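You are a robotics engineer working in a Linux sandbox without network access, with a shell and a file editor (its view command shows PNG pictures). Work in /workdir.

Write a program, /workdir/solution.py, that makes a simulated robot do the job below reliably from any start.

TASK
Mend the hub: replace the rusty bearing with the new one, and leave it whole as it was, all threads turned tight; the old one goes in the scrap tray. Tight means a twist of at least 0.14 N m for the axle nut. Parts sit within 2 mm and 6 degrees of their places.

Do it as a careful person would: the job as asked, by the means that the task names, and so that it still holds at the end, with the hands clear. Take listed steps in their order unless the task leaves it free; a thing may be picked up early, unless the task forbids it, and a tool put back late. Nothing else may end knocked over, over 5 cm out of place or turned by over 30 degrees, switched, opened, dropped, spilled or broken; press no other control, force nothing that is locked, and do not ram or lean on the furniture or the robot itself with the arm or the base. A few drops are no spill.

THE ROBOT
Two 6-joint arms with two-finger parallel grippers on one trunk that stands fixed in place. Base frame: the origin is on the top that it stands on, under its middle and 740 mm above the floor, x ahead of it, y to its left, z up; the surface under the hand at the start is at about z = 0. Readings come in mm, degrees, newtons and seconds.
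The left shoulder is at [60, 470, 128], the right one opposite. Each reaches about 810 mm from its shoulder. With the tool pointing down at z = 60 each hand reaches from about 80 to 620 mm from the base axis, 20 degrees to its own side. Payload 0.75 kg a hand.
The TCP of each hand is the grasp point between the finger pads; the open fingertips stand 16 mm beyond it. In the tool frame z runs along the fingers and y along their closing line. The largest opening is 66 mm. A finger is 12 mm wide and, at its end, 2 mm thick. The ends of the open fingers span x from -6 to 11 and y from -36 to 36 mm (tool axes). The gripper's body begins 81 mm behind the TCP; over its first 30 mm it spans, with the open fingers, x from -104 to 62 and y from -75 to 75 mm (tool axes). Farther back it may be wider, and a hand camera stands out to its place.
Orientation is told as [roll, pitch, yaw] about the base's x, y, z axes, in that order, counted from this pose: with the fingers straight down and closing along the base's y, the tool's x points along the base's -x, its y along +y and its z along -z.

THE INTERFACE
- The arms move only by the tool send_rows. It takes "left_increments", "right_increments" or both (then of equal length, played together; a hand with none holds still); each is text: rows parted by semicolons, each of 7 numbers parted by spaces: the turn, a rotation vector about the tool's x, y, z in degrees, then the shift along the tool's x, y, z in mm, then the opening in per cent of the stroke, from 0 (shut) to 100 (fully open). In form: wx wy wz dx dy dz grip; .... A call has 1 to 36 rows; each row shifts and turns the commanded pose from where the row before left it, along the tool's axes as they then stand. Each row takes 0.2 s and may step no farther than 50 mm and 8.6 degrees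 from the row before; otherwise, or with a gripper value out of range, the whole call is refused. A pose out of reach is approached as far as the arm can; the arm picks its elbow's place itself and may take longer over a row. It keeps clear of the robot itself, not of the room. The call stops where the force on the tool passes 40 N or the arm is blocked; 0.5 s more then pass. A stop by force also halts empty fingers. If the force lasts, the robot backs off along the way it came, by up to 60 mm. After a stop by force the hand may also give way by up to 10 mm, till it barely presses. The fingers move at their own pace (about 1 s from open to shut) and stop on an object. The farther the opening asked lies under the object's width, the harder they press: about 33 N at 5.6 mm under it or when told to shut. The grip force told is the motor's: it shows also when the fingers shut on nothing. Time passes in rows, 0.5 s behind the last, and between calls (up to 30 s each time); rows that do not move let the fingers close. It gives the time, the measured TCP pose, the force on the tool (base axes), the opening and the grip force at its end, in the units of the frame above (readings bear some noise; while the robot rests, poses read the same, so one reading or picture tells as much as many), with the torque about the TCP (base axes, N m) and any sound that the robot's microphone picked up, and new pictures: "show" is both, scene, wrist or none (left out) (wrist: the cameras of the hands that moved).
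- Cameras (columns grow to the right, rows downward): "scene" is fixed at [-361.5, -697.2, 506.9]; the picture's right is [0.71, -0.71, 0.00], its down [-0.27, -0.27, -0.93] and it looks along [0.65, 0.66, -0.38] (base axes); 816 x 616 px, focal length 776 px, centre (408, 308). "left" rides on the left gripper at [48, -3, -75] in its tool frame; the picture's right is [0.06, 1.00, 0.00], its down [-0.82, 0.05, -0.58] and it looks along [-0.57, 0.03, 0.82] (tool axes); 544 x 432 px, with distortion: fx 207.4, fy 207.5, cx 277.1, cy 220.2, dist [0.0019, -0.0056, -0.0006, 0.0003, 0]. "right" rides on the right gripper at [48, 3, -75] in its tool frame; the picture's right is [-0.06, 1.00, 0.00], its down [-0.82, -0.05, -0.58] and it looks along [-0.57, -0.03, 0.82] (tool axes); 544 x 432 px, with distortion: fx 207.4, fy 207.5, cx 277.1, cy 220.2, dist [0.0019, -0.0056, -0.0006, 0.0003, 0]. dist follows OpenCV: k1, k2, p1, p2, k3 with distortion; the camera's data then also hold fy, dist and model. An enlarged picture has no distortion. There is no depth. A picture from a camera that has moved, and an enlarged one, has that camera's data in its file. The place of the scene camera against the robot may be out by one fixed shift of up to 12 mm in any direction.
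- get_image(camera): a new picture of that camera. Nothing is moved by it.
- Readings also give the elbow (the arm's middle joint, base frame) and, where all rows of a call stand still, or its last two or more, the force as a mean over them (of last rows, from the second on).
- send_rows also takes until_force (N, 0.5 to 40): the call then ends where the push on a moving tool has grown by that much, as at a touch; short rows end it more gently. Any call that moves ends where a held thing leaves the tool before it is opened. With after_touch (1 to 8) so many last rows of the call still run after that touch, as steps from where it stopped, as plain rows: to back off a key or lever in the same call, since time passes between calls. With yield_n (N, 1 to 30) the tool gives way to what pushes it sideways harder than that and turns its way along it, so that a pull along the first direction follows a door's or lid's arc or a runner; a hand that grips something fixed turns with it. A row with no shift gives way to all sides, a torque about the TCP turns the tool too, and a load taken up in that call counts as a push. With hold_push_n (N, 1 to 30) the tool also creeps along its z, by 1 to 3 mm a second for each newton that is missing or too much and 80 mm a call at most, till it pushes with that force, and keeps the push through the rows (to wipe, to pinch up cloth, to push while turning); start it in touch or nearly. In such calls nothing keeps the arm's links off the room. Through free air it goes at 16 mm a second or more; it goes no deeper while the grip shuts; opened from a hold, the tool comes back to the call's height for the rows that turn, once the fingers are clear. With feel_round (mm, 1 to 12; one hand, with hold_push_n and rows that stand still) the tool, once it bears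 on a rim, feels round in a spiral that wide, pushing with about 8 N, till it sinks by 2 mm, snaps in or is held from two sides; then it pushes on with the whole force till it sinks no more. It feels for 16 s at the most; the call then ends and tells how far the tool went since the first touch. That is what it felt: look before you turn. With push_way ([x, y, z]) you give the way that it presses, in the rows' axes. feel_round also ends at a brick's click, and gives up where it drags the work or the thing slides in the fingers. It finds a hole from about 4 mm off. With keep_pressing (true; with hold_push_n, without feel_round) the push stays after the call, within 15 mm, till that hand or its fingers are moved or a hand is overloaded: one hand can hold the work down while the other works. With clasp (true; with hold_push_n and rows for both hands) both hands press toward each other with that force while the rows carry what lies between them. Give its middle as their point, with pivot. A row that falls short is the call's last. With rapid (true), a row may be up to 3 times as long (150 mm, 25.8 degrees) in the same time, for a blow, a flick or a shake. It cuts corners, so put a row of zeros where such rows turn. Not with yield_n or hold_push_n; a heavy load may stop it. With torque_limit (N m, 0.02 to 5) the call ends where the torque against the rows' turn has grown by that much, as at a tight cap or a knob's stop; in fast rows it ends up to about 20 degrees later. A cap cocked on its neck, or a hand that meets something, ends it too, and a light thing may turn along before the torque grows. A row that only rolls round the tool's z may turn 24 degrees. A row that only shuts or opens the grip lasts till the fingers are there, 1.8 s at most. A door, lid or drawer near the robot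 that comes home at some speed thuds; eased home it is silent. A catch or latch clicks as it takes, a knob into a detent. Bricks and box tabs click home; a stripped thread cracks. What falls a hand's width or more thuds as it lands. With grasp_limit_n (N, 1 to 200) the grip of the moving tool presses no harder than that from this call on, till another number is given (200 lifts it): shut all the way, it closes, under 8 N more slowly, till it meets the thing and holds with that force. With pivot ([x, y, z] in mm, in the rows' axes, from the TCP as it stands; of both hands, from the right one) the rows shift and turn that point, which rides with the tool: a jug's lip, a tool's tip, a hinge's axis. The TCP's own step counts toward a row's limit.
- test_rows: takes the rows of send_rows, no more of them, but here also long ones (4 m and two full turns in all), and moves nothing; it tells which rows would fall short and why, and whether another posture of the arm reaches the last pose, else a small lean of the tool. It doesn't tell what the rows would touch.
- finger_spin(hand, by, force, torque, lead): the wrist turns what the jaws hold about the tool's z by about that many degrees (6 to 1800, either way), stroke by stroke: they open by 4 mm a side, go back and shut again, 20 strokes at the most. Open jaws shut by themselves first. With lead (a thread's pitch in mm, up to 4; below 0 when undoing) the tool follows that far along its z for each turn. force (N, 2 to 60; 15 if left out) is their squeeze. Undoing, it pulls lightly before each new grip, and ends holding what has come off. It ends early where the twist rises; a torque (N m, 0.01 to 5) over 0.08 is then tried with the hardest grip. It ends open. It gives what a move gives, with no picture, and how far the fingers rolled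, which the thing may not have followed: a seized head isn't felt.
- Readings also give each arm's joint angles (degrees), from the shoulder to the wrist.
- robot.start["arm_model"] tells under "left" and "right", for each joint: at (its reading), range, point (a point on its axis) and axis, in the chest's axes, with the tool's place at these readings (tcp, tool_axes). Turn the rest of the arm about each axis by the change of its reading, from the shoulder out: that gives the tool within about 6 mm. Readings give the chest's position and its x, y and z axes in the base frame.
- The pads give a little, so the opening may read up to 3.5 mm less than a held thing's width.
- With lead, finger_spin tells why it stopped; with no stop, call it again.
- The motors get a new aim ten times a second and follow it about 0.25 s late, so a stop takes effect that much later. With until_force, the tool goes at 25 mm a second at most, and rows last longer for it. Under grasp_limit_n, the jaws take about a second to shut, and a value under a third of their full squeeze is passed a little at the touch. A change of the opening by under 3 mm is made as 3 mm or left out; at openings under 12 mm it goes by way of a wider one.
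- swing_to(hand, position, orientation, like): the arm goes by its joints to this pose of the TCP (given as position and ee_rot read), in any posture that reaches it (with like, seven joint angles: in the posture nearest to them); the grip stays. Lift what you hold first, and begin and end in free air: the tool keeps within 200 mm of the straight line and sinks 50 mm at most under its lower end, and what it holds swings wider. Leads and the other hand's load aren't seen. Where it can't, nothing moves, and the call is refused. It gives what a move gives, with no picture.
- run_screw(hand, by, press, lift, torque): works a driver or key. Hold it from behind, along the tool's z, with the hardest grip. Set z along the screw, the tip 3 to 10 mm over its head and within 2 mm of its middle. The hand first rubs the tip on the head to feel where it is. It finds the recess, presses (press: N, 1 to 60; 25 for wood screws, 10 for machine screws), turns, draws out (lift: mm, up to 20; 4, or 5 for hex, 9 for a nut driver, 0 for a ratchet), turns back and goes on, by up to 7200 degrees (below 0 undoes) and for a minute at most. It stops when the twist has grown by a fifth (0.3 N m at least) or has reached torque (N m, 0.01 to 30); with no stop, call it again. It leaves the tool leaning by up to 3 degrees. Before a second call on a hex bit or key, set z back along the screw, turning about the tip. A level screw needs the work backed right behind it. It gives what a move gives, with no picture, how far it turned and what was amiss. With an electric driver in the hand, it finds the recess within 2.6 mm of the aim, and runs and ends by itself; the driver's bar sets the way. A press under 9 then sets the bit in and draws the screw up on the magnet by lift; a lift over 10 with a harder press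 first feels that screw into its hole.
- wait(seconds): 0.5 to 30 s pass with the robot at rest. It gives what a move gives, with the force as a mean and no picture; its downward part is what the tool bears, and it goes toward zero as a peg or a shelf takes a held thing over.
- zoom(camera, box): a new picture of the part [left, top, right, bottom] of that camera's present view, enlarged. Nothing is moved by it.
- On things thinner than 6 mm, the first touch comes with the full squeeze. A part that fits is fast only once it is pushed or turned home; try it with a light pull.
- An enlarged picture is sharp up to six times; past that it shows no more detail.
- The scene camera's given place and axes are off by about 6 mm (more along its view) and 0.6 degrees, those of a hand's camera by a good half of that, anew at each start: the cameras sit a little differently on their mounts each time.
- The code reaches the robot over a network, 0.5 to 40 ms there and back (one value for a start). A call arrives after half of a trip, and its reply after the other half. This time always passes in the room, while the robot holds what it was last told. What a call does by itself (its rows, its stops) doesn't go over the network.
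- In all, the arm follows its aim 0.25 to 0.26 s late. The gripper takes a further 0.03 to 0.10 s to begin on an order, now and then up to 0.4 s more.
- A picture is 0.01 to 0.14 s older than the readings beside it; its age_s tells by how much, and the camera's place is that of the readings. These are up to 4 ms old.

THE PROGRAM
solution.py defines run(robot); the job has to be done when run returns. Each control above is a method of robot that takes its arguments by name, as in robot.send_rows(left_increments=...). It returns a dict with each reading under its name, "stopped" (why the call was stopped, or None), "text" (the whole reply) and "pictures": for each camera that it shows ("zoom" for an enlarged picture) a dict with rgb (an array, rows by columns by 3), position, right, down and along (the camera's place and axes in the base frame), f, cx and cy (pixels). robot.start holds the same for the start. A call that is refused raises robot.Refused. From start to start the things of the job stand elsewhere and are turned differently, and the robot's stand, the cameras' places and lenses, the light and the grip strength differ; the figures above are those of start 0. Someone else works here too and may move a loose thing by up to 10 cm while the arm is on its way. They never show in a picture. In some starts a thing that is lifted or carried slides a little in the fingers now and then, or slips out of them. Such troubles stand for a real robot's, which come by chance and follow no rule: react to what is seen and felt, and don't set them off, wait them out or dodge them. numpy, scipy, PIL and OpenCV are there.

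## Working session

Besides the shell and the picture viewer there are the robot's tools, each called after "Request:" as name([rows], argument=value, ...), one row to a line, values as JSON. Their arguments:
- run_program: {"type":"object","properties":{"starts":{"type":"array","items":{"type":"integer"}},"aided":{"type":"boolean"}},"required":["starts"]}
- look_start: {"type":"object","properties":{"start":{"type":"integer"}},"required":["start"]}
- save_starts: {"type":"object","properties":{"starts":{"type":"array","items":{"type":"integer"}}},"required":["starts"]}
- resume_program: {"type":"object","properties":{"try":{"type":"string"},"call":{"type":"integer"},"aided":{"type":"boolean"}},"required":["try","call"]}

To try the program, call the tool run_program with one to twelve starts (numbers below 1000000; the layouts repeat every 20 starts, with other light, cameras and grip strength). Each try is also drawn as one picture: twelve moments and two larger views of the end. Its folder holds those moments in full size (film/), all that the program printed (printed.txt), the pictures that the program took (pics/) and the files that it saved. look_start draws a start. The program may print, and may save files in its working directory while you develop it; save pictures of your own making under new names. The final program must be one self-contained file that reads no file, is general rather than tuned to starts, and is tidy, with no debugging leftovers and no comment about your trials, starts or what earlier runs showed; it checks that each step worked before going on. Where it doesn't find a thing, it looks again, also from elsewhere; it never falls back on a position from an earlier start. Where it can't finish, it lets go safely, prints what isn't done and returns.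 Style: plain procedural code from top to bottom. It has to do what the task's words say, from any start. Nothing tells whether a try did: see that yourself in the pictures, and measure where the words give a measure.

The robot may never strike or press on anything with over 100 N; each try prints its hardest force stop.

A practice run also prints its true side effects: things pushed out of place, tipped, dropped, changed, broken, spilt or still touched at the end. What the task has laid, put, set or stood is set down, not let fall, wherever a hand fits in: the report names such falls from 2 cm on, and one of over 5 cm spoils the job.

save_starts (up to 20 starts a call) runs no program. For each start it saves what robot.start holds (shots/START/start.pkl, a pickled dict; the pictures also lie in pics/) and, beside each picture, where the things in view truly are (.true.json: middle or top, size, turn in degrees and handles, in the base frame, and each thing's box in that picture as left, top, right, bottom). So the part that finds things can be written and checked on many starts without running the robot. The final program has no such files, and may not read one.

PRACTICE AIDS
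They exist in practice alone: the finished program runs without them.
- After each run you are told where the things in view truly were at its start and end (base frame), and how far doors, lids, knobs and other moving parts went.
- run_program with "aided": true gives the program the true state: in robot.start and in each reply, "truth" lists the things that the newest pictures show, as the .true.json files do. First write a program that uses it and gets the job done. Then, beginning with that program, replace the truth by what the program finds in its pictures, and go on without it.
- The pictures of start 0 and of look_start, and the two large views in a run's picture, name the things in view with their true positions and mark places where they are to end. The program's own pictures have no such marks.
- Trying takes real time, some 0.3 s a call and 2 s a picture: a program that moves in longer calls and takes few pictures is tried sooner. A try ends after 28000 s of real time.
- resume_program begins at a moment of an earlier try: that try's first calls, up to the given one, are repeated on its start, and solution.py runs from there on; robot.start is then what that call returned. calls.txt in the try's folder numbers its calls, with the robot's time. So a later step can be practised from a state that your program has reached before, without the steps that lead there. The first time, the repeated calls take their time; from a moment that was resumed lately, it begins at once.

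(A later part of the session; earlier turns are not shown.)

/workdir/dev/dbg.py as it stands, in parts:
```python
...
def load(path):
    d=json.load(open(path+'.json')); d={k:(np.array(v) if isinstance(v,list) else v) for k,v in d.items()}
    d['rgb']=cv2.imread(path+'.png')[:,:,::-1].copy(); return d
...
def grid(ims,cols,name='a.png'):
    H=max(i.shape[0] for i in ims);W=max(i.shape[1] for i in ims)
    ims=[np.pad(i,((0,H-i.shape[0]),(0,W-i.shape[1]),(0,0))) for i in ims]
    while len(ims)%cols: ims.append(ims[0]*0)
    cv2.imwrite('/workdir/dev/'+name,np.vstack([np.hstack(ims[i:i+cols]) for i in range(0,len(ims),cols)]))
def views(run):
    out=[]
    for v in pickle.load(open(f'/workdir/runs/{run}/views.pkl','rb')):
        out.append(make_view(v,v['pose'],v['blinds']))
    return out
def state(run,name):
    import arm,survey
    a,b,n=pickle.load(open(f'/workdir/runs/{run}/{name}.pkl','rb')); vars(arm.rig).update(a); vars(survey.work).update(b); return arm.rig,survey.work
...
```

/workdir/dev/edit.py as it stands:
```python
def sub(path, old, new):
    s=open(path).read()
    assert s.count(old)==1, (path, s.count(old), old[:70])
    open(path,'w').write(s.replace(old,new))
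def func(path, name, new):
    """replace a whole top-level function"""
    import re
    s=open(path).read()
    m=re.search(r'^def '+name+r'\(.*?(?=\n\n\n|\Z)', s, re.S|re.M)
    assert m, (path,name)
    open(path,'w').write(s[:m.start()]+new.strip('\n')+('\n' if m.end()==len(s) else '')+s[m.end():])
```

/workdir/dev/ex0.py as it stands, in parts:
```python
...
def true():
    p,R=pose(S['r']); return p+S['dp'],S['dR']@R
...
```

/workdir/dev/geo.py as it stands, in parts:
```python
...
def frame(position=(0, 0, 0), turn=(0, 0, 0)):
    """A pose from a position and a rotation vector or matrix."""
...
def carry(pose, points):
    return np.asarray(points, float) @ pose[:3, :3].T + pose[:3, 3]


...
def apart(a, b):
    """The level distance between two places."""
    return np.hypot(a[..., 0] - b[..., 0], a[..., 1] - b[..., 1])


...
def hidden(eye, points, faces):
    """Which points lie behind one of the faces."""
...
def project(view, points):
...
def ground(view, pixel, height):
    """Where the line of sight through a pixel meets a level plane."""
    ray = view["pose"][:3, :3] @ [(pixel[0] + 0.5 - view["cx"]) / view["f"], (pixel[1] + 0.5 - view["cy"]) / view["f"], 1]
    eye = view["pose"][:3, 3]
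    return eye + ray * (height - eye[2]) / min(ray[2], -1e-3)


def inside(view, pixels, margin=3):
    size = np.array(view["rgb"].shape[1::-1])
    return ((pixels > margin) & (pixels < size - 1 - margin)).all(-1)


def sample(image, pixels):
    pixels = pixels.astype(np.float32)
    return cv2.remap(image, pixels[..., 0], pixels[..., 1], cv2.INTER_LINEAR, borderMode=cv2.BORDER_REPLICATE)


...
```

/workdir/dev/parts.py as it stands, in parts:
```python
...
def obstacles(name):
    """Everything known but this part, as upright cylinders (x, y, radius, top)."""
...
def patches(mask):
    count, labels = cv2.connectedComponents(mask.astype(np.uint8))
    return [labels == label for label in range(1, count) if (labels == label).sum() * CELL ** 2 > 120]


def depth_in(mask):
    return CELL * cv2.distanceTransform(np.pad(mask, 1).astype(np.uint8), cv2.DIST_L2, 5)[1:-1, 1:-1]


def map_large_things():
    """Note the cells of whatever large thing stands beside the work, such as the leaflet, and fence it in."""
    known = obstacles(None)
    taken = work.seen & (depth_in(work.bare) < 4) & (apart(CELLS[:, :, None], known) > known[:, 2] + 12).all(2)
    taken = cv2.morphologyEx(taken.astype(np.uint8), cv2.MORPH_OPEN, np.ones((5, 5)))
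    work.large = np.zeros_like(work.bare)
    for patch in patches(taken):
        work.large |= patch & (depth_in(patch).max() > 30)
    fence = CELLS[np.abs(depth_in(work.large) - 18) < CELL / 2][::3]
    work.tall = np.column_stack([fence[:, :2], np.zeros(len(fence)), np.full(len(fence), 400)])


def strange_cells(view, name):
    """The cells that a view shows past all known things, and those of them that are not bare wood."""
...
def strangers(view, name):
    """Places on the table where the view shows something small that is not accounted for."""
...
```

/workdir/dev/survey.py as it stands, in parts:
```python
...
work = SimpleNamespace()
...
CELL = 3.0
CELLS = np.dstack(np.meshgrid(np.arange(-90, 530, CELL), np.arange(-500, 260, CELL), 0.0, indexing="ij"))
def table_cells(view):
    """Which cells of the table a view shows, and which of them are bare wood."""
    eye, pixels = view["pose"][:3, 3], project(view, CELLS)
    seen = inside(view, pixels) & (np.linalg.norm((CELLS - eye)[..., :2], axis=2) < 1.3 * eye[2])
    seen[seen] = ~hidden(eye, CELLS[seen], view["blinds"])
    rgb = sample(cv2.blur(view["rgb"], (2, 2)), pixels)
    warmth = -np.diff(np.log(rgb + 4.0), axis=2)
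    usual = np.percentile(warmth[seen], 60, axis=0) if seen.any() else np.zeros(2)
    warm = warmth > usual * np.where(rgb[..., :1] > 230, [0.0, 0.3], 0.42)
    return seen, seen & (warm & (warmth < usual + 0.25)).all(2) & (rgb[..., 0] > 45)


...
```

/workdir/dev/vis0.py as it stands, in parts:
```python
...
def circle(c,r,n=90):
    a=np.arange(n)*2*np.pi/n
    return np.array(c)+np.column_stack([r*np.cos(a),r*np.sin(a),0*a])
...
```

```bash
cd /workdir/dev && cat job.py
```

```text
from parts import *

# ---------------------------------------------------------------- handling the parts

# Sections of the gripper and wrist: height over the fingertips, x from, x to, width beyond the pads.
HULL = [(0, -6, 13, 9), (15, -16, 17, 20), (40, -40, 30, 42), (97, -104, 62, 42), (130, -104, 62, 42),
        (180, -50, 50, 17), (240, -50, 50, 17)]
SWING = (-32, 50)  # how far the tool can lean either way before its body comes near the table
PITCH = 1.5


def clearance(tool, opening, things):
    """The least room, in mm, round the open gripper at this pose."""
    points = []
    for above, back, front, side in HULL:
        side += opening / 2 if above < 40 else 33
        points.append(np.mgrid[back:front:10j, -side:side:10j, 16 - above:17 - above].reshape(3, -1).T)
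    points = carry(tool, np.vstack(points))[:, None]
    things = things[things[:, 3] > points[..., 2].min() + 3]
    return np.maximum(apart(points, things) - things[:, 2], points[..., 2] - things[:, 3]).min()


def grip_pose(name, yaw, slant=0.0):
    """Where the tool grips a part: with the middle of the fingertips on it, or for the nut with the wrist's axis."""
    part, pose = PARTS[name], work.poses[name]
    tips = part["tips"] + work.trim if on_spindle(name) else max(part["tips"], 0)
    place = carry(pose, (0, 0, tips + 2))
    if tilt_of(pose) > 45:
        place = carry(pose, (0, 0, part["tips"] + 4))
        place[2] = max(place[2] - 3, lowest(name, pose) + 2)
    tool = leaning(upright(place + 14 * UP, yaw), slant or reach_lean(place) * np.cos(np.radians(yaw - heading(place))))
    return tool if name == "axle nut" else tool @ frame((-1, 0, 0))


def grip_yaws(name):
    """The yaws at which the fingers can take a part, the least rolled first."""
    pose = work.poses[name]
    straight, first, period = heading(pose[:3, 3]), azimuth(pose[:, 0]), {"axle nut": 60, "hub": 90}.get(name, 15)
    if 45 < tilt_of(pose) < 135:
        return [straight + np.clip(wrap(azimuth(pose[:, 2]) - straight), -162, 162)]
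    if 10 < tilt_of(pose) < 170 and not on_spindle(name):
        first, period = azimuth(pose[:, 2]), 180
    rolls = wrap(first - straight, period) + period * np.arange(-10, 11)
    return [straight + angle for angle in sorted(rolls, key=abs) if abs(angle) < 160]


def choose_grip(name):
    """A yaw, slant and opening that are in reach and leave the gripper room; later attempts take another.

    A part that is upside down is best gripped at a slant, from which it can be swung further.
    """
    if on_spindle(name):
        return grip_yaws(name)[0], 0, 66
    things, yaws = np.vstack([obstacles(name), work.tall]), np.roll(grip_yaws(name), -4 * (work.attempt // 2))
    slants = (SWING[0], 0) if tilt_of(work.poses[name]) > 135 and name != "rusty bearing" else (0,)
    grips = [(yaw, slant, opening) for slant in slants for opening in (66, min(66, PARTS[name]["width"] + 13))
             for yaw in yaws]
    rooms = [np.round(min(clearance(grip_pose(name, yaw, slant), opening, things), 8)) for yaw, slant, opening in grips]
    for k in np.argsort(np.negative(rooms), kind="stable"):
        if in_reach(grip_pose(name, *grips[k][:2])):
            return grips[k]
    raise RuntimeError("it is out of reach")


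def nearest_grip(name, yaw, slant):
    return grip_pose(name, min(grip_yaws(name), key=lambda other: abs(other - yaw)), slant)


def take_hold(name):
    """Shut the fingers and check by their opening that the part is between them."""
    set_grip(0)
    miss = rig.gap - PARTS[name]["width"]
    if abs(miss) > (2.5 if tilt_of(work.poses[name]) < 10 else 6):
        work.trim += 0.7 * np.sign(miss)
        raise RuntimeError("the fingers did not get hold of it")
    work.held, rig.load = inverse(rig.tool) @ work.poses[name], rig.gap


def grab(name):
    """Bring the fingers round a part, looking at it on the way, and shut them."""
    yaw, slant, opening = choose_grip(name)
    top = 2 * centre(name, work.poses[name])[2] - lowest(name, work.poses[name])
    over = max(top, SPINDLE_TOP * on_spindle(name)) + 28 - grip_pose(name, yaw)[2, 3]
    travel(raised(grip_pose(name, yaw, slant), over + 12))
    if not measure(name, 8):
        raise RuntimeError("it is not where it was")
    move(raised(nearest_grip(name, yaw, slant), over), within=1.5)
    if opening < 66:
        set_grip(opening)
    if not creep(raised(nearest_grip(name, yaw, slant), 4 - slant / 10), stride=6, give=5, free=3):
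        raise RuntimeError("something is in the way of the fingers")
    measure(name, 3)
    goal = nearest_grip(name, yaw, slant)
    if carry(goal, (0, 0, 14))[2] < 4:
        move(raised(goal, 2.5 - slant / 10), within=1)
        creep(raised(goal, -5), stride=1.5, give=2)
        relax()
    else:
        move(goal, within=0.5)
    take_hold(name)


def held_pose():
    return rig.tool @ work.held


def lift(name):
    """Raise the held part off the table, or draw it up the spindle until it is free."""
    if on_spindle(name):
        heavy = name in ("hub", "dust cap")
        for _ in range(3):
            goal = raised(rig.tool, SPINDLE_TOP + 8 - held_pose()[2, 3])
            if creep(goal, give=12 if heavy else 7.5, free=12 if name == "hub" else 2.5, twist=20 * ("bearing" in name)):
                break
            relax()
        else:
            raise RuntimeError("it is stuck on the spindle")
    else:
        move(raised(rig.tool, 25), within=8)
    del work.poses[name]


def placing(name, place, tool):
    """The pose at which the tool, turned as it is here, has the held part resting on a place."""
    return standing(name, place, tool @ work.held) @ inverse(work.held)


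def held_tilt():
    return tilt_of(upright((0, 0, 0), 0) @ work.held)


def holding_at(name, place, yaw):
    """The tool's pose that has the held part on a place, and level unless it is toppled."""
    tool = upright((0, 0, 0), yaw)
    lean = min(held_tilt(), 25) * (held_tilt() < 45)
    return placing(name, place, frame(turn=lean * unit(np.cross((tool @ work.held)[:3, 2], UP))) @ tool)


def haul(name, goal):
    """Carry the held part to above a pose of the tool, no higher than the things on the way ask."""
    things, under = obstacles(name), rig.tool[2, 3] - lowest(name, held_pose())
    things = things[things[:, 3] < 130]
    margin = things[:, 2] + np.maximum(PARTS[name]["radius"] + 30, 75 * (things[:, 3] > 45))

    def needed(pose):
        return under + max(28, np.max(things[:, 3] + 13 - 1.5 * np.maximum(apart(pose[:3, 3], things) - margin, 0)))

    if needed(rig.tool) > rig.tool[2, 3] + 6:
        move(raised(rig.tool, needed(rig.tool) - rig.tool[2, 3]), within=8)
    unwind(goal)
    way, poses = line(rig.tool, goal, 22), [rig.tool]
    heights = np.array([needed(pose) for pose in [rig.tool] + way])
    heights = np.minimum(np.maximum.accumulate(heights), np.maximum.accumulate(heights[::-1])[::-1])
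    for pose, height in zip(way, heights[1:]):
        poses += line(poses[-1], raised(pose, height - pose[2, 3]), 28)
    if follow(poses[1:]) not in (None, OUT_OF_REACH) or off_by(poses[-1]) > 25:
        raise RuntimeError("the hand met something on the way")


def free_spot(name):
    """The bare place nearest to the spindle at which a part can stand and be taken again."""
    radius, things = PARTS[name]["radius"], [*obstacles(name), *work.tall]
    if name != "hub" and on_spindle("hub") and not on_spindle("new bearing"):
        things.append(np.r_[free_spot("hub")[:2], 66, 40])
    room = depth_in(closed(work.bare, 3)) - max(radius + 12, 45)
    for thing in things:
        needed = max(radius + (35 if thing[3] < 45 else 20), 55 if thing[3] < 45 else 75 if thing[3] < 97 else 125)
        room = np.minimum(room, apart(CELLS, thing) - thing[2] - needed)
    stretch = np.maximum(np.abs(apart(CELLS, rig.shoulder) - 330) - 110, 0)
    return CELLS.reshape(-1, 3)[np.argmin(apart(CELLS, work.axis) - 20 * np.minimum(room, 0) + 2 * stretch)]


def swinging_spot(name):
    """A bare place and a yaw at which the gripper has the most room to swing either way."""
    things, found = np.vstack([obstacles(name), work.tall]), []
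    places = CELLS[::7, ::7][depth_in(closed(work.bare, 3))[::7, ::7] > 55]
    for spot in places[(apart(places[:, None], things) > things[:, 2] + 55).all(1)]:
        for yaw in heading(spot) + np.arange(-120, 121, 30):
            tools = [leaning(upright(spot + 30 * UP, yaw), lean) for lean in (0, *SWING)]
            room = min(clearance(tool, 66, things) for tool in tools)
            found.append((min(room, 30) - abs(yaw - heading(spot)) / 40, spot, yaw, tools))
    for room, spot, yaw, tools in sorted(found, key=lambda entry: -entry[0]):
        if room > 3 and all(in_reach(tool) for tool in tools):
            return spot, yaw
    raise RuntimeError("there is no room to stand it up")


def checked_spot(name):
    """A free spot that a fresh look shows to be still bare."""
    for _ in range(4):
        spot = free_spot(name)
        hover(spot, 190)
        strange = strange_cells(look(), None)[1] & (apart(CELLS, spot) < PARTS[name]["radius"] + 35)
        taken = patches(strange & work.bare)
        if not taken:
            break
        work.bare &= ~np.any(taken, axis=0)
    return spot


def lay_down(name, goal):
    """Set the held part down by feel, with the tool at about this pose."""
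    move(raised(goal, 9), within=2)
    if creep(raised(goal, -14), stride=2, give=5 if name == "hub" else 2.5):
        raise RuntimeError("it did not touch down")
    relax()
    work.poses[name] = held_pose()


def stand_up(name):
    """Swing a toppled part toward upright and let it settle; from upside down that takes more than one go."""
    spot, yaw = swinging_spot(name)
    haul(name, holding_at(name, spot, yaw))
    measure_held(name)
    lean = SWING[1] if held_tilt() < 165 else 0
    if PARTS[name]["shape"] is BEARING and held_tilt() > 135:
        lean = min(lean, held_tilt() - PARTS[name]["tilts"][1] - 3)  # it stays on its side only if laid there gently
    goal = placing(name, spot, leaning(upright((0, 0, 0), yaw), lean))
    move(raised(goal, 25), within=6)
    lay_down(name, goal)
    set_grip(66)
    raise RuntimeError("it had toppled")


def park(name, spot):
    """Stand the held part on the table."""
    if held_tilt() > 45:
        return stand_up(name)
    things = np.vstack([obstacles(name), work.tall])
    yaw = max(heading(spot) + np.array([0, 30, -30, 60, -60, 90, -90, 120, -120]),
              key=lambda yaw: min(clearance(holding_at(name, spot, yaw), 66, things), 20))
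    haul(name, holding_at(name, spot, yaw))
    measure_held(name)
    lay_down(name, holding_at(name, spot, yaw))
    set_grip(66)
    pose = work.poses[name]
    place = np.r_[centre(name, pose)[:2], np.clip(lowest(name, pose), -1, 1)]
    work.poses[name] = frame(place, (0, 0, azimuth(pose[:, 0])))
    move(upright(rig.tool[:3, 3] + (PARTS[name]["height"] + 15) * UP, yaw_of(rig.tool)), within=4)
    if not measure(name, 10):
        raise RuntimeError("it does not stand where it was put")


def scrap(name):
    """Set the held part down in the tray, leaning the tool outward as far as the reach asks."""
    spot = (work.tray - 15 * unit(work.tray - rig.shoulder)) * [1, 1, 0] + 4 * UP
    tool = leaning(upright((0, 0, 0), heading(spot)), reach_lean(spot))
    haul(name, placing(name, spot, tool))
    measure_held(name)
    lay_down(name, placing(name, spot, tool))
    set_grip(54)
    pose = work.poses[name]
    work.poses[name] = rests(name, np.r_[centre(name, pose)[:2], 4], 180 * (tilt_of(pose) > 90))[0]
    move(raised(rig.tool, 70), within=8)
    set_grip(66)
    if not (measure(name, 15, rise=1.5) and in_tray(work.poses[name][:3, 3])):
        raise RuntimeError("it is not seen in the tray")


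def regrip_nut(roll_to, height):
    """Let go of the nut, wind the wrist back to about this roll and grip the flats again at this height."""
    relax()
    work.poses["axle nut"] = frame(np.r_[work.axis, height - 16 - PARTS["axle nut"]["tips"]], held_pose()[:3, :3])
    set_grip(42)
    roll(60 * np.trunc((roll_to - rig.joints[5]) / 60), pace=24)
    move(upright(np.r_[work.axis, height], yaw_of(rig.tool)), within=0.7)
    set_grip(0)
    if abs(rig.gap - PARTS["axle nut"]["width"]) > 2.5:
        raise RuntimeError("the fingers did not get hold of its flats")
    work.held, rig.load = inverse(rig.tool) @ frame(work.poses["axle nut"][:3, 3], (0, 0, yaw_of(rig.tool))), rig.gap


def comes_free():
    """Try the held nut with a light pull."""
    free = creep(raised(rig.tool, 6), stride=2, give=3)
    if not free:
        relax()
    return free


def unscrew():
    height = grip_pose("axle nut", 0)[2, 3]
    for _ in range(14):
        if held_pose()[2, 3] > SPINDLE_TOP - 4.5 and comes_free():
            return
        regrip_nut(160, min(height, SPINDLE_TOP + 17))
        angle = -160 - rig.joints[5]
        roll(angle, angle * PITCH / 360)
        height -= angle * PITCH / 360
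    raise RuntimeError("it does not come off its thread")


def twist():
    return rig.reply["right_ft_torque"][2]


def screw_down():
    """Run the held nut down its thread, slowly near its seat, and tighten it."""
    foot, seat, drag = min(held_pose()[2, 3], SPINDLE_TOP - 2.5), PARTS["axle nut"]["seat"], [0.15]
    for stroke in range(60):
        if stroke == 0 or rig.joints[5] > 135:
            regrip_nut(-160, max(foot, seat) + 16 + PARTS["axle nut"]["tips"])
        start, pace = rig.joints[5], 12 if foot > seat + 2.2 else 1.5
        angle = min(155 - start, 35 * pace)
        stopped = roll(angle, angle * PITCH / 360, pace, torque_limit=0.2)
        foot -= (rig.joints[5] - start) * PITCH / 360
        if not stopped and twist() < np.median(drag) + 0.12:
            drag.append(twist())
            continue
        for _ in range(14):
            if twist() > np.median(drag) + 0.3:
                return
            roll(0.4)
    raise RuntimeError("it does not get tight")


def lower_on(name):
    """Bring the held part over the spindle and lower it until it bears."""
    yaw = heading(work.axis)
    if name == "hub":
        turn = wrap(azimuth(work.stand[:, 0]) - azimuth((upright((0, 0, 0), yaw) @ work.held)[:, 0]))
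        yaw += turn if abs(turn) < 140 else wrap(turn, 90)
    haul(name, holding_at(name, np.r_[work.axis, 0], yaw))
    measure_held(name)
    move(holding_at(name, np.r_[work.axis, SPINDLE_TOP + 3], yaw), within=0.5)
    seat = SPINDLE_TOP - 1.5 if name == "axle nut" else PARTS[name]["seat"]
    work.poses[name] = held_pose()
    rocking = {"axle nut": 0, "hub": 0, "dust cap": 6}.get(name, 20)
    creep(holding_at(name, np.r_[work.axis, seat - 14], yaw), give=6.5 if name == "hub" else 3.5, twist=rocking)
    work.poses[name] = held_pose()
    return lowest(name, held_pose()) - seat


def press_home():
    """Push the held cap down until it snaps onto the hub."""
    goal, rig.aim = rig.tool, rig.joints
    while "snap" not in rig.heard and rig.reply["right_contact_force"][2] < 36 and rig.tool[2, 3] - goal[2, 3] < 22:
        goal = raised(goal, -1.5)
        if follow([goal], twist=4, onward=True):
            break
    if "snap" not in rig.heard:
        raise RuntimeError("it did not snap home")
    relax()
    if measure("hub", 3):  # the hub spins freely: turn it back to how it stood
        roll(wrap(azimuth(work.poses["hub"][:, 0]) - azimuth(work.stand[:, 0]), 90), pace=5)


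def pick_up(name):
    """Get a part into the air, wherever it is."""
    grab(name)
    if name == "axle nut" and on_spindle(name):
        unscrew()
    lift(name)


def sight_tray():
    hover(work.tray, 200)
    for place in blobs(look(), "red", 14, 85, 170)[:1]:
        work.tray = place


def take_off(name):
    """Take a part off the spindle and stand it on the table; the rusty bearing goes in the tray."""
    if name != "rusty bearing":
        spot = checked_spot(name)
        pick_up(name)
        park(name, spot)
    elif not in_tray(work.poses[name][:3, 3]):
        sight_tray()
        pick_up(name)
        scrap(name)


def seated(name):
    """Look down the spindle and tell whether a part sits in its place."""
    hover(work.axis, CLEAR + 15 * (name == "dust cap"))
    seen = measure(name, 3, rise=1.5)
    return seen and abs(work.poses[name][2, 3] - PARTS[name]["seat"]) < 3.8 and tilt_of(work.poses[name]) < 5


def put_on(name):
    """Fit a part on the spindle and see that it sits in its place."""
    if name not in ("axle nut", "dust cap") and on_spindle(name) and seated(name):
        return
    if name == "axle nut" and on_spindle(name) and work.poses[name][2, 3] < SPINDLE_TOP - 4 and not work.crossed:
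        grab(name)
    else:
        pick_up(name)
        measure_held(name)
        if held_tilt() > 6:
            park(name, free_spot(name))
            raise RuntimeError("it had to be gripped anew")
        rig.heard = ""
        if lower_on(name) > 9:
            lift(name)
            raise RuntimeError("it does not go down to its seat")
        if name == "axle nut":
            roll(160 - rig.joints[5], (160 - rig.joints[5]) * PITCH / 360, 12, torque_limit=0.25)
            if comes_free():
                lift(name)
                raise RuntimeError("its thread did not catch")
    if name == "axle nut":
        screw_down()
    if name == "dust cap":
        press_home()
    relax()
    work.poses[name] = frame(np.r_[work.axis, PARTS[name]["seat"]], (0, 0, azimuth(held_pose()[:, 0])))
    set_grip(66)
    work.crossed = name == "axle nut"
    if not seated(name):
        raise RuntimeError("it does not sit in its place")


def get_clear(name):
    """After a mishap, put down what is still held and raise the open hand; returns where the part last was."""
    last = (held_pose() if name not in work.poses else work.poses[name])[:3, 3]
    if rig.load and name not in work.poses:
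        try:
            park(name, free_spot(name))
        except RuntimeError:
            pass
        last = held_pose()[:3, 3]
    rig.load = 0.0
    relax()
    if 3 < rig.gap < 54:
        set_grip(rig.gap + 12)
    elif rig.gap > 3:
        set_grip(66)
    move(raised(rig.tool, max(CLEAR - rig.tool[2, 3], 0)), within=8)
    set_grip(66)
    return last


def see_through(step, name):
    """Carry out a step, finding the part anew and trying again after each mishap."""
    work.trim, work.crossed = 0.0, False
    for work.attempt in range(14):
        try:
            if work.attempt:
                find(name, get_clear(name))
            return step(name)
        except (RuntimeError, rig.robot.Refused) as mishap:
            print(f"{name}: {mishap}")
    get_clear(name)
    raise RuntimeError(f"the {name} would not go as it should")


def prepare(robot):
    connect(robot)
    park_left_hand()
    find_unit()
    survey()
    work.poses = {name: raised(work.stand, part["seat"]) for name, part in PARTS.items() if name != "new bearing"}
    work.held = frame()
    map_large_things()


def look_for(name):
    if name not in work.poses:
        find(name, work.stand[:3, 3] + (*LOOKOUTS[0], 0))


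STEPS = ([(look_for, "new bearing")]
         + [(take_off, name) for name in ("dust cap", "axle nut", "washer", "outer bearing", "hub", "rusty bearing")]
         + [(put_on, name) for name in ("new bearing", "hub", "outer bearing", "washer", "axle nut", "dust cap")])


def run(robot):
    undone = list(STEPS)
    try:
        prepare(robot)
        while undone:
            see_through(*undone[0])
            undone.pop(0)
        move(raised(rig.tool, 60), within=8)
        print("The hub is mended.")
    except (RuntimeError, robot.Refused) as trouble:
        steps = ", ".join(f"{step.__name__.replace('_', ' ')} the {name}" for step, name in undone)
        print(f"Stopped: {trouble}. Not done: {steps or 'drawing the hand further back'}.")
```

```bash
cd /workdir/dev && cat drive.py harness.py lg.py dbg.py edit.py v14.py solution_driver.py; cat ../solution.py; ls /workdir; ls /workdir/runs 2>/dev/null | tail -5
```

```text
import parts as P, job as J, harness as H
from job import *
W={'dust cap':'cap','axle nut':'nut','washer':'washer','outer bearing':'small','hub':'hub','new bearing':'new','rusty bearing':'rusty'}
def setup(robot):
  robot=H.begin(robot)
  for n in ('sight_unit','measure_mount','locate','checked_spot','lower_on','strangers','identify','seek_on_stand','find','choose_grip','get_clear','measure','measure_held','screw_down','stand_up','swinging_spot','redness','grab','lift','park','scrap','press_home','seated','recognise','in_reach','lay_down','take_hold'): H.trace(n)
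  for n in ('move','creep','set_grip','roll','haul'): H.trace(n,True)
  def deco(f):
    def g(step,n):
        k=STEPS.index((step,n)); H.WATCH[0]=W[n]
        f(step,n); H.keep(f's{k}')
    return g
  H.patch('see_through',deco)
  def pr(*a):
    H.say('PRINT',*a,H.tr(H.WATCH[0])); print(f'[{H.N[0]}]',*a,H.tr(H.WATCH[0]))
  J.print=P.print=pr
  return robot
def steps(first=0,last=12):
    for k in range(first,last): J.see_through(*STEPS[k+1])
    print('done')
def whole(robot):
    robot=setup(robot); H.WATCH[0]='new'
    H.guard(lambda: J.run(robot))
def resume(robot,path,first,last=12):
    robot=setup(robot)
    def body():
        H.restore(robot,path); steps(first,last)
    H.guard(body)
def topple(name,invert):
    def swing():
        spot, yaw = J.swinging_spot(name)
        J.haul(name, holding_at(name, spot, yaw)); J.measure_held(name)
        goal = placing(name, spot, leaning(upright((0,0,0), yaw), 50))
        J.move(raised(goal, 25), within=6); J.lay_down(name, goal); J.set_grip(66)
        J.find(name,J.get_clear(name)); print('   toppled',H.tr(W[name]))
    J.park(name,J.swinging_spot(name)[0])
    old=J.choose_grip
    def cg(n):
        things=np.vstack([obstacles(name), work.tall])
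        y=max([y for y in grip_yaws(n) if in_reach(grip_pose(n,y,-32))],key=lambda y:min(10,clearance(grip_pose(n,y,-32),66,things))); return y,-32,66
    J.choose_grip=cg; t=PARTS[name]['tips']; PARTS[name]['tips']=min(t,7)
    try: J.grab(name)
    finally: J.choose_grip=old; PARTS[name]['tips']=t
    J.lift(name); swing()
    if invert and 45<tilt_of(work.poses[name])<135:
        old=J.grip_yaws
        J.grip_yaws=lambda n:[heading(work.poses[n][:3,3])+wrap(azimuth(work.poses[n][:,2])+180-heading(work.poses[n][:3,3]))]
        try: J.grab(name)
        finally: J.grip_yaws=old
        J.lift(name); swing()
    raise RuntimeError('INJECTED '+('invert' if invert else 'lying'))
def drop(name,rng):
    spot, yaw = J.swinging_spot(name)
    J.haul(name, holding_at(name, spot, yaw))
    J.move(leaning(upright(spot+rng.uniform(90,140)*UP,yaw),rng.uniform(20,50)),within=8); J.set_grip(66)
    raise RuntimeError('INJECTED drop')
def injected(robot,modes,names):
    """first time each named part is lifted, it is toppled or dropped"""
    rng=np.random.default_rng(int(abs(robot.start['right_position'][0]*1000+robot.start['right_contact_force'][2]*10)))
    robot=setup(robot); H.WATCH[0]='new'; done=set(); old=J.pick_up
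    def pick_up(name):
        old(name)
        if name in names and name not in done:
            done.add(name); m=modes[rng.integers(len(modes))]
            if m=='drop' or name in('washer','outer bearing'): drop(name,rng)
            else: topple(name,m=='invert')
    J.pick_up=pick_up
    H.guard(lambda: J.run(robot))
"""development wrapper: logs views, moves and state"""
import pickle,sys,time,traceback,copy
import numpy as np
np.set_printoptions(precision=2, suppress=True, linewidth=170)
import arm
from arm import *
WATCH=['zzz']; RAW=[]; STEPS=open('steps.txt','w'); LOG=open('log.txt','w'); VIEWS=[]; N=[0]; TRUTH={}
def say(*a):
    print(f'[{N[0]} t={rig.reply["time_s"] if hasattr(rig,"reply") else 0}]',*a,file=LOG,flush=True)
class Wrap:
    def __init__(s,r): s._r=r; s.start=r.start; s.Refused=r.Refused
    def __getattr__(s,k):
        f=getattr(s._r,k)
        def g(**kw):
            r=f(**kw); N[0]+=1
            if N[0]>2600: raise KeyError('too many calls')
            if r.get('stopped'): say('STOPPED',r['stopped'])
            ex=[l for l in r['text'].split('\n') if not l.startswith(('left','right','chest','time_s','truth','enlarged','zoom'))]
            if ex and k=='send_rows' and not r.get('stopped'): say('TEXT',ex)
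            for t in r.get('truth') or []:
                if 'centre' in t: TRUTH[t['name']]=t
            return r
        return g
def mods(): return [m for n,m in sys.modules.items() if n in('arm','survey','job','parts','steps')]
def patch(name,fn):
    old=[getattr(m,name) for m in mods() if hasattr(m,name)][0]; new=fn(old)
    for m in mods():
        if hasattr(m,name): setattr(m,name,new)
    return new
def pose_txt(p): return str(np.r_[p[:3,3],np.degrees(p[:2,2]*np.sign(p[2,2])),np.degrees(np.arctan2(p[1,0],p[0,0]))])
def fmt(a):
    if isinstance(a,np.ndarray) and a.shape==(4,4): return pose_txt(a)
    if isinstance(a,dict): return a.get('name','{}')
    if isinstance(a,list) and len(a)>6: return f'[{len(a)}]'
    if isinstance(a,tuple) and len(a)==2 and isinstance(a[0],dict): return '.'
    if isinstance(a,(tuple,list)): return '('+', '.join(fmt(x) for x in a)+')'
    if isinstance(a,float): return f'{a:.2f}'
    return str(a)[:90].replace('\n','')
def trace(name,state=False):
    def deco(f):
        def g(*a,**k):
            try: r=f(*a,**k)
            except RuntimeError as e:
                say(name,fmt(a),'RAISED',e,tr(WATCH[0])); raise
            say(name,fmt(a),k or '','->',fmt(r),*( ['| tool',pose_txt(rig.tool),'gap',rig.gap,'F',rig.reply['right_contact_force']] if state else [])); return r
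        return g
    return patch(name,deco)
def begin(robot):
    def deco(f):
        def g(*a,**k):
            v=f(*a,**k); VIEWS.append(dict({x:y for x,y in v.items() if x!='tone'},call=N[0],tool=rig.tool,joints=rig.joints,gap=rig.gap,mount=rig.mount,truth=dict(TRUTH))); say('view',len(VIEWS)-1); return v
        return g
    patch('look',deco)
    def deco2(f):
        def g(c,**k):
            r=f(c,**k); q=joints_for(rig.command,rig.joints)
            print(f'[{N[0]} t=0]',len(c),pose_txt(rig.tool),'gap',rig.gap,'F',rig.reply['right_contact_force'],'Tz',rig.reply['right_ft_torque'][2],tr(WATCH[0]),'#',q-rig.joints,getattr(rig,'aim',q)-rig.joints,getattr(rig,'way',0),file=STEPS,flush=True)
            RAW.append((N[0],rig.reply['time_s'],q,rig.joints,getattr(rig,'aim',q),getattr(rig,'way',q*0),rig.lead.copy(),len(c))); return r
        return g
    patch('play',deco2)
    return Wrap(robot)
def keep(name):
    import survey
    pickle.dump(({k:v for k,v in vars(rig).items() if k!='robot'},vars(survey.work),N[0]),open(name+'.pkl','wb')); say('KEPT',name)
def restore(robot,path):
    import survey
    a,b,N[0]=pickle.load(open(path,'rb')); vars(rig).update(a); vars(survey.work).update(b); rig.robot=robot
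def end(): pickle.dump(VIEWS,open('views.pkl','wb')); pickle.dump(RAW,open('raw.pkl','wb'))
def tr(name):
    t=[v for k,v in TRUTH.items() if any(n in k for n in name.split('|')) and 'holder' not in k]
    return ' '.join(f"/{x['name'][:5]} {' '.join(str(int(c)) for c in x['centre'])} t{x['tilt']} y{int(x['yaw'])}" for x in t)
def steps(name):
    def deco(f):
        def g(*a,**k):
            r=f(*a,**k); say('  .',pose_txt(rig.tool),'gap',rig.gap,'F',rig.reply['right_contact_force'],'Tz',rig.reply['right_ft_torque'][2],tr(name)); return r
        return g
    patch('play',deco)
def scene(at,size=120):
    s=rig.robot.get_image(camera='scene')['pictures']['scene'] if not hasattr(rig,'scene') else rig.scene
    rig.scene=s; c=project(dict(s,pose=camera_pose(s)),np.array(at,float)); h=size/2*s['f']/np.linalg.norm(s['position']-at)
    rig.robot.zoom(camera='scene',box=[int(max(0,c[0]-1.3*h)),int(max(0,c[1]-h)),int(min(816,c[0]+1.3*h)),int(min(616,c[1]+h))])
def guard(f):
    try: f()
    except Exception: say(traceback.format_exc()); print(traceback.format_exc().strip().split('\n')[-1])
    finally: end()
import sys,re,os
run=sys.argv[1]; a=int(sys.argv[2]) if len(sys.argv)>2 else 0; b=int(sys.argv[3]) if len(sys.argv)>3 else 10**9; pat=sys.argv[4] if len(sys.argv)>4 else ''
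n=0
for l in open(f'/workdir/runs/{run}/'+os.environ.get('F','log')+'.txt'):
    m=re.match(r'\[(\d+) t=',l)
    if m: n=int(m.group(1))
    if not os.environ.get('Q'): l=l.split('#')[0]
    if a<=n<=b and re.search(pat,l):
        l=re.sub(r' t=[\d.]+','',l); l=re.sub(r'(-?\d+\.\d*)',lambda m:(f'{float(m.group(1)):.1f}' if abs(float(m.group(1)))>=1 else f'{float(m.group(1)):.2f}').replace('-0.00','0').replace('0.00','0'),l)
        l=re.sub(r'\s+',' ',l).replace("{'within': ","{w").replace('[ ','[').replace(' ]',']').replace("'",''); print(l[:230])
from geo import *
import json,pickle
np.set_printoptions(precision=2, suppress=True, linewidth=170)
def load(path):
    d=json.load(open(path+'.json')); d={k:(np.array(v) if isinstance(v,list) else v) for k,v in d.items()}
    d['rgb']=cv2.imread(path+'.png')[:,:,::-1].copy(); return d
def draw(view,items,scale=2,size=None,text=''):
    im=cv2.resize(view['rgb'][:,:,::-1],None,fx=scale,fy=scale,interpolation=cv2.INTER_CUBIC); allp=[]
    for k,(shape,pose) in enumerate(items):
        e=visible_edges(view,shape,pose,[o for j,o in enumerate(items) if j!=k])
        uv=(project(view,carry(pose,e[:,:3]))+.5)*scale-.5; allp.append(uv)
        for u,v in uv: cv2.circle(im,(int(round(u*4)),int(round(v*4))),4,[(0,255,0),(0,0,255),(255,0,255),(255,255,0)][k%4],-1,cv2.LINE_AA,2)
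    if size:
        a=allp[0] if len(allp[0]) else np.array([[272.,216]])*scale; c=(a.max(0)+a.min(0))/2; im=cv2.getRectSubPix(im,(size,size),tuple(np.round(c)))
    cv2.putText(im,text,(4,16),0,.5,(0,0,0),3); cv2.putText(im,text,(4,16),0,.5,(0,255,255),1)
    return im
def grid(ims,cols,name='a.png'):
    H=max(i.shape[0] for i in ims);W=max(i.shape[1] for i in ims)
    ims=[np.pad(i,((0,H-i.shape[0]),(0,W-i.shape[1]),(0,0))) for i in ims]
    while len(ims)%cols: ims.append(ims[0]*0)
    cv2.imwrite('/workdir/dev/'+name,np.vstack([np.hstack(ims[i:i+cols]) for i in range(0,len(ims),cols)]))
def views(run):
    out=[]
    for v in pickle.load(open(f'/workdir/runs/{run}/views.pkl','rb')):
        out.append(make_view(v,v['pose'],v['blinds']))
    return out
def state(run,name):
    import arm,survey
    a,b,n=pickle.load(open(f'/workdir/runs/{run}/{name}.pkl','rb')); vars(arm.rig).update(a); vars(survey.work).update(b); return arm.rig,survey.work
def repose(v):
    import arm
    v['pose']=arm.chain(v['joints']+arm.rig.zero)[0]@arm.rig.mount; v['blinds']=carry(arm.chain(v['joints']+arm.rig.zero)[0],arm.finger_faces(v['gap'])); return v
def refine(build,P,cases,rounds=(1.5,1,.7,.5),prior=1.0,slack=[3,3,3,2,2,2]):
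    """cases: [view,pose,others]; P: dict of free dims"""
    keys=list(P); x=np.array([P[k] for k in keys],float); x0=x.copy()
    for reach in rounds:
        S0=build(dict(zip(keys,x))); E0=S0['edges']; dE=[]
        for d in np.eye(len(x))*1e-4:
            dE.append((build(dict(zip(keys,x+d)))['edges'][:,:3]-E0[:,:3])/1e-4)
        dE=np.array(dE); idx={tuple(e[:3]):i for i,e in enumerate(E0)}
        A=np.eye(len(x))/prior**2; b=(x0-x)/prior**2; qs=[]
        for c in cases:
            v=c[0]; c[1],q,_=fit(v,S0,c[1],slack,c[2],reach=reach); qs.append(q); p=c[1]
            e=visible_edges(v,S0,p,c[2])
            if len(e)<20: continue
            ii=[idx[tuple(a[:3])] for a in e]; px,n=edge_normals(v,p,e)
            sc=v['f']/np.linalg.norm(p[:3,3]-v['pose'][:3,3]); w=max(1.5,reach*sc)
            off,st=nearest_edges(v,px,n,w); wt=np.clip((st-2)/10,0,1)/(1+(2*off/w)**2)/4
            Jp=np.array([((project(v,carry(nudged(p,d),e[:,:3]))-px)*n).sum(1)/.01 for d in np.eye(6)*.01]).T
            Jx=np.array([((project(v,carry(p,e[:,:3]+.01*d[ii]))-px)*n).sum(1)/.01 for d in dE]).T
            H=np.linalg.inv(Jp.T*wt@Jp+np.diag(1/np.square(slack))); B=Jx.T*wt@Jp
            A+=Jx.T*wt@Jx-B@H@B.T; b+=Jx.T@(wt*off)-B@H@(Jp.T@(wt*off))
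        x=x+np.linalg.solve(A,b); sd=np.sqrt(np.diag(np.linalg.inv(A)))
        print(f'q={np.mean(qs):.2f}',' '.join(f'{k}={a:.2f}' for k,a in zip(keys,x)))
    print('   sd',' '.join(f'{k}={a:.2f}' for k,a in zip(keys,sd)))
    return dict(zip(keys,x))
def sub(path, old, new):
    s=open(path).read()
    assert s.count(old)==1, (path, s.count(old), old[:70])
    open(path,'w').write(s.replace(old,new))
def func(path, name, new):
    """replace a whole top-level function"""
    import re
    s=open(path).read()
    m=re.search(r'^def '+name+r'\(.*?(?=\n\n\n|\Z)', s, re.S|re.M)
    assert m, (path,name)
    open(path,'w').write(s[:m.start()]+new.strip('\n')+('\n' if m.end()==len(s) else '')+s[m.end():])
from dbg import *
from job import *
ims=[]
for run,lf in (('028_start247',(527,-296,-100)),('028_start239',(545,-14,-103))):
    state(run,'s0')
    m=np.zeros(work.bare.shape+(3,),np.uint8); m[work.seen]=(90,90,90); m[work.bare]=(60,140,200); m[work.large]=(255,255,255)
    m=cv2.resize(m,None,fx=2,fy=2,interpolation=0)
    P=lambda p:(int((p[1]+500)/1.5),int((p[0]+90)/1.5))
    for p in work.tall: cv2.circle(m,P(p),1,(0,0,255),-1)
    c=carry(frame((lf[0],lf[1],0),(0,0,lf[2])),[(210,96,0),(210,-96,0),(-210,-96,0),(-210,96,0)])
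    cv2.polylines(m,[np.array([P(p) for p in c])],True,(0,255,0))
    ims.append(m)
A=views('028_start247'); state('028_start247','s1'); work.poses.pop('axle nut')
for k in (68,83):
    v=A[k]; seen,strange=strange_cells(v,'axle nut')
    im=v['rgb'][:,:,::-1].copy()
    for u,w in project(v,CELLS[strange]): cv2.circle(im,(int(u),int(w)),0,(0,255,0),-1)
    ims.append(im)
grid(ims,2)
for z in (16,100,155,200,240,270):
    print(z,[r for r in range(400,700,5) if joints_for(upright((60+r,-470,z),0),np.array([0,20,60,0,80,0.]))[2]>28 and np.abs(step_between(chain(joints_for(upright((60+r,-470,z),0),np.array([0,20,60,0,80,0.])))[0],upright((60+r,-470,z),0))).max()<1][-1])
import sys
sys.path.insert(0,'/workdir/dev')
import drive
def run(robot):
    drive.whole(robot)
import sys
sys.path.insert(0,'/workdir/dev')
import drive
def run(robot):
    drive.injected(robot,['lying','invert'],['dust cap','axle nut','outer bearing','new bearing'])
bak_023
bak_025
dev
pics
runs
shots
solution.py
start0
027_start247
028_start239
028_start240
028_start246
028_start247
```

```bash
cd /workdir/dev && cat > v15.py <<'E'
from dbg import *
from job import *
import glob
ims=[]
for run in sorted(glob.glob('/workdir/runs/025_*'))+['/workdir/runs/028_start247','/workdir/runs/028_start239','/workdir/runs/028_start240']:
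    run=run.split('/')[-1]
    try: A=views(run)
    except Exception as e: print(run,e); continue
    out=[]
    for k,v in enumerate(A):
        if v['rgb'].shape[1]!=544 or 'dist' not in v: continue
        t=v['truth'].get('axle nut')
        if not t or t['centre'][2]>20 or v['gap']<60: continue
        c=np.array(t['centre'],float); px=project(v,c)
        if not inside(v,px[None],20)[0] or np.linalg.norm(c[:2]-v['pose'][:2,3])>1.2*v['pose'][2,3]: continue
        if hidden(v['pose'][:3,3],c[None],v['blinds'])[0]: continue
        seen,bare=table_cells(v)
        rgb=sample(cv2.blur(v['rgb'],(2,2)),project(v,CELLS)); w=-np.diff(np.log(rgb+4.0),axis=2)
        usual=np.percentile(w[seen],60,axis=0); y=w[...,1]-w[...,0]-(usual[1]-usual[0])
        out.append(k)
        if len(out)==1:
            near=apart(CELLS,ground(v,px,0))<16
            print(run,k,'usual',usual,'wood y pct',np.percentile(y[bare&~near],[1,50,99,99.8]),'nut y',np.percentile(y[near],[25,50,75,90]),'nut w',np.median(w[near],axis=0),'nonbare',(~bare[near]).mean().round(2))
            ims.append(cv2.resize(cv2.getRectSubPix(v['rgb'][:,:,::-1].copy(),(70,70),tuple(px)),None,fx=3,fy=3))
grid(ims,5)
E
python v15.py
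```

```text
025_start213 31 usual [0.19 0.28] wood y pct [-0.07 -0.01  0.05  0.18] nut y [0.02 0.08 0.24 0.27] nut w [0.2  0.38] nonbare 0.09
025_start214 36 usual [0.12 0.19] wood y pct [-0.06  0.    0.07  0.22] nut y [-0.    0.14  0.26  0.31] nut w [0.12 0.35] nonbare 0.14
025_start215 41 usual [0.2 0.2] wood y pct [-0.07  0.01  0.07  0.14] nut y [-0.05  0.09  0.29  0.33] nut w [0.2  0.24] nonbare 0.61
025_start216 36 usual [0.17 0.26] wood y pct [-0.07 -0.    0.05  0.07] nut y [-0.02  0.01  0.09  0.16] nut w [0.13 0.21] nonbare 0.4
025_start217 36 usual [0.2  0.26] wood y pct [-0.07  0.01  0.08  0.1 ] nut y [0.19 0.31 0.38 0.46] nut w [0.24 0.53] nonbare 0.59
025_start218 41 usual [0.21 0.26] wood y pct [-0.08 -0.    0.07  0.11] nut y [0.13 0.24 0.29 0.33] nut w [0.24 0.49] nonbare 0.38
025_start219 31 usual [0.21 0.21] wood y pct [-0.06  0.    0.09  0.11] nut y [0.08 0.24 0.28 0.3 ] nut w [0.19 0.41] nonbare 0.15
025_start221 32 usual [0.2  0.25] wood y pct [-0.07  0.03  0.17  0.24] nut y [0.03 0.09 0.29 0.35] nut w [0.22 0.38] nonbare 0.23
025_start222 31 usual [0.21 0.29] wood y pct [-0.08  0.    0.07  0.09] nut y [0.2  0.28 0.31 0.33] nut w [0.18 0.53] nonbare 0.3
025_start223 31 usual [0.23 0.33] wood y pct [-0.09 -0.    0.05  0.1 ] nut y [0.02 0.2  0.27 0.37] nut w [0.27 0.51] nonbare 0.26
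025_start229 31 usual [0.21 0.28] wood y pct [-0.08 -0.01  0.05  0.1 ] nut y [0.04 0.21 0.26 0.29] nut w [0.21 0.45] nonbare 0.22
025_start231 30 usual [0.19 0.26] wood y pct [-0.08 -0.    0.06  0.09] nut y [0.03 0.16 0.26 0.31] nut w [0.22 0.4 ] nonbare 0.27
028_start247 56 usual [0.18 0.21] wood y pct [-0.07 -0.    0.05  0.06] nut y [0.02 0.18 0.27 0.31] nut w [0.18 0.38] nonbare 0.14
028_start239 68 usual [0.21 0.27] wood y pct [-0.07 -0.    0.05  0.06] nut y [0.01 0.19 0.28 0.32] nut w [0.2  0.42] nonbare 0.15
028_start240 55 usual [0.2  0.22] wood y pct [-0.07  0.    0.06  0.08] nut y [0.02 0.08 0.28 0.32] nut w [0.2  0.32] nonbare 0.18
```

```bash
cd /workdir/dev && python - <<'E'
from edit import *
sub('survey.py','''    return seen, seen & (warm & (warmth < usual + 0.25)).all(2) & (rgb[..., 0] > 45)''',
'''    brassy = ((warmth - usual) @ [-1, 1] > 0.15) & (rgb[..., 0] < 235)
    return seen, seen & (warm & (warmth < usual + 0.25)).all(2) & (rgb[..., 0] > 45) & ~brassy''')
E
python v15.py | sed 's/usual.*nonbare//' | tr '\n' ';'
cat > v16.py <<'E'
from dbg import *
from job import *
import glob,survey,parts
# false and true strangers in all full views taken while the nut lies on the table
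for run in sorted(glob.glob('/workdir/runs/025_*'))+['/workdir/runs/028_start247','/workdir/runs/028_start239','/workdir/runs/028_start240']:
    run=run.split('/')[-1]
    A=views(run); res=[]
    for s in ('s2','s3','s4','s5'):
        try: state(run,s)
        except Exception: continue
        n=pickle.load(open(f'/workdir/runs/{run}/{s}.pkl','rb'))[2]
        v=[v for v in A if v['call']>n and 'dist' in v][0]
        nut=work.poses.pop('axle nut')[:3,3]
        px=project(v,nut); vis=inside(v,px[None],20)[0] and apart(nut,v['pose'][:3,3])<1.2*v['pose'][2,3] and not hidden(v['pose'][:3,3],nut[None],v['blinds'])[0]
        f=strangers(v,'axle nut')
        res.append((int(vis),sum(apart(p,nut)<20 for p in f),sum(apart(p,nut)>=20 for p in f)))
    print(run,[tuple(int(x) for x in r) for r in res])
E
python v16.py
```

```text
025_start213 31  0.41;025_start214 36  0.49;025_start215 41  0.68;025_start216 36  0.43;025_start217 36  0.79;025_start218 41  0.72;025_start219 31  0.66;025_start221 32  0.43;025_start222 31  0.8;025_start223 31  0.61;025_start229 31  0.6;025_start231 30  0.52;028_start247 56  0.55;028_start239 68  0.51;028_start240 55  0.43;025_start213 [(1, 1, 0), (1, 1, 1), (0, 0, 0), (0, 0, 0)]
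025_start214 [(0, 0, 0), (1, 1, 0), (0, 0, 0), (0, 0, 0)]
025_start215 [(0, 0, 0), (0, 0, 0), (1, 1, 0), (0, 1, 0)]
025_start216 [(0, 1, 0), (1, 1, 1), (0, 0, 1), (0, 0, 0)]
025_start217 [(0, 0, 0), (1, 1, 0), (0, 0, 0), (0, 0, 0)]
025_start218 [(0, 1, 0), (0, 0, 0), (1, 1, 0), (0, 0, 0)]
025_start219 [(1, 1, 0), (0, 0, 0), (0, 1, 0), (0, 0, 0)]
025_start221 [(1, 1, 0), (1, 1, 0), (0, 0, 0), (0, 0, 0)]
025_start222 [(1, 1, 0), (1, 1, 0), (0, 0, 0), (0, 0, 0)]
025_start223 [(1, 1, 0), (1, 1, 1), (1, 1, 0), (0, 0, 0)]
025_start229 [(1, 1, 0), (1, 1, 0), (1, 1, 0), (0, 0, 0)]
025_start231 [(1, 1, 0), (1, 1, 0), (1, 1, 0), (0, 0, 0)]
028_start247 [(0, 0, 0), (0, 0, 0), (0, 0, 0), (0, 0, 0)]
028_start239 [(0, 1, 0), (1, 1, 1), (1, 1, 0), (0, 0, 0)]
028_start240 [(1, 1, 0), (1, 1, 0), (0, 0, 0), (0, 0, 0)]
```

```bash
cd /workdir && python - <<'E'
import json,glob
for s in range(20):
    f=sorted(glob.glob(f'shots/{s}/pics/*scene*.true.json'))[0]
    d=json.load(open(f)); d=d if isinstance(d,list) else d.get('things',d)
    o={t['name']:t for t in d}
    if s==0: print([ (t['name']) for t in d])
    print(s,*[(n[:7],[int(x) for x in o[n].get('centre',o[n].get('middle'))[:2]],int(o[n].get('yaw',0))) for n in o if any(k in n for k in('leaf','new b','trailer'))])
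E
```

```text
['new bearing', 'trailer hub', 'dust cap', 'scrap tray', 'scrap tray', 'leaflet', 'pushrod', 'pushrod', 'pushrod', 'rocker arm', 'pushrod', 'pushrod holder']
0 ('new bea', [134, -224], 44) ('trailer', [175, -100], -90) ('leaflet', [533, -214], -90)
1 ('new bea', [13, -137], -58) ('trailer', [125, -100], -90) ('leaflet', [490, -62], -87)
2 ('new bea', [140, -231], -54) ('trailer', [175, -100], -90) ('leaflet', [473, -102], -96)
3 ('new bea', [62, -310], 178) ('trailer', [175, -200], -90) ('leaflet', [624, 780], -90)
4 ('new bea', [79, -324], 51) ('trailer', [175, -100], -90)
5 ('new bea', [221, -214], -7) ('trailer', [175, -100], -90) ('leaflet', [434, -36], -100)
6 ('new bea', [69, -329], 136) ('trailer', [175, -100], -90) ('leaflet', [540, -258], -69)
7 ('new bea', [67, -114], -28) ('trailer', [175, -200], -90) ('leaflet', [527, -296], -100)
8 ('new bea', [65, -155], 58) ('trailer', [175, -100], -90) ('leaflet', [459, -88], -73)
9 ('new bea', [287, -80], -169) ('trailer', [175, -100], -90) ('leaflet', [483, -208], -106)
10 ('new bea', [186, -289], -83) ('trailer', [175, -100], -90) ('leaflet', [515, -175], -70)
11 ('new bea', [278, -122], -124) ('trailer', [175, -100], -90) ('leaflet', [470, -38], -99)
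12 ('new bea', [-8, -349], -22) ('trailer', [175, -200], -90) ('leaflet', [624, 780], -90)
13 ('new bea', [204, -242], 25) ('trailer', [175, -100], -90) ('leaflet', [428, -9], -81)
14 ('new bea', [227, -293], 6) ('trailer', [175, -100], -90) ('leaflet', [428, -196], -81)
15 ('new bea', [225, -296], -104) ('trailer', [175, -150], -90) ('leaflet', [543, -41], -99)
16 ('new bea', [148, -237], -134) ('trailer', [175, -100], -90) ('leaflet', [557, -70], -84)
17 ('new bea', [131, -286], 129) ('trailer', [175, -100], -90) ('leaflet', [440, -48], -104)
18 ('new bea', [27, -159], 94) ('trailer', [175, -100], -90) ('leaflet', [466, -230], -96)
19 ('new bea', [68, -315], -148) ('trailer', [175, -100], -90)
```

```bash
cd /workdir/dev && python - <<'E'
from edit import *
func('parts.py','map_large_things','''
def map_large_things():
    """Note the cells of any large thing beside the work, and the unseen ones next to it, and fence them in."""
    known = obstacles(None)
    taken = work.seen & (depth_in(work.bare) < 4) & (apart(CELLS[:, :, None], known) > known[:, 2] + 12).all(2)
    taken = cv2.morphologyEx(taken.astype(np.uint8), cv2.MORPH_OPEN, np.ones((5, 5)))
    work.large = np.zeros_like(work.bare)
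    for patch in patches(taken):
        work.large |= patch & (depth_in(patch).max() > 30)
    beside = cv2.dilate(work.large.astype(np.uint8), np.ones((91, 15))[None][0].T.copy()) > 0
    fence = CELLS[np.abs(depth_in(work.large | (beside & ~work.seen)) - 9) < CELL / 2][::3]
    work.tall = np.column_stack([fence[:, :2], np.zeros(len(fence)), np.full(len(fence), 400)])
'''.replace('np.ones((91, 15))[None][0].T.copy()','np.ones((9, 91))'))
E
cat > v17.py <<'E'
from dbg import *
from job import *
import glob,json
ims=[]
for run in ['025_start213','025_start214','025_start218','025_start229','025_start221','028_start247','028_start240','025_start231']:
    state(run,'s0'); s=int(run.split('start')[1])%20
    d=json.load(open(sorted(glob.glob(f'/workdir/shots/{s}/pics/*scene*.true.json'))[0])); d=d if isinstance(d,list) else d['things']
    lf=[t for t in d if t['name']=='leaflet']
    work.poses.pop('new bearing'); map_large_things()
    m=np.zeros(work.bare.shape+(3,),np.uint8); m[work.seen]=(90,90,90); m[work.bare]=(60,140,200); m[work.large]=(255,255,255)
    m=cv2.resize(m,None,fx=1.5,fy=1.5,interpolation=0)
    P=lambda p:(int((p[1]+500)/2),int((p[0]+90)/2))
    for p in work.tall: cv2.circle(m,P(p),1,(0,0,255),-1)
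    for t in lf:
        c=carry(frame((*t['centre'][:2],0),(0,0,t['yaw'])),[(210,96,0),(210,-96,0),(-210,-96,0),(-210,96,0)])
        cv2.polylines(m,[np.array([P(p) for p in c])],True,(0,255,0))
    cv2.putText(m,run,(4,14),0,.5,(0,255,255))
    ims.append(m)
grid(ims,4)
E
python v17.py
```

```text
(no output)
```

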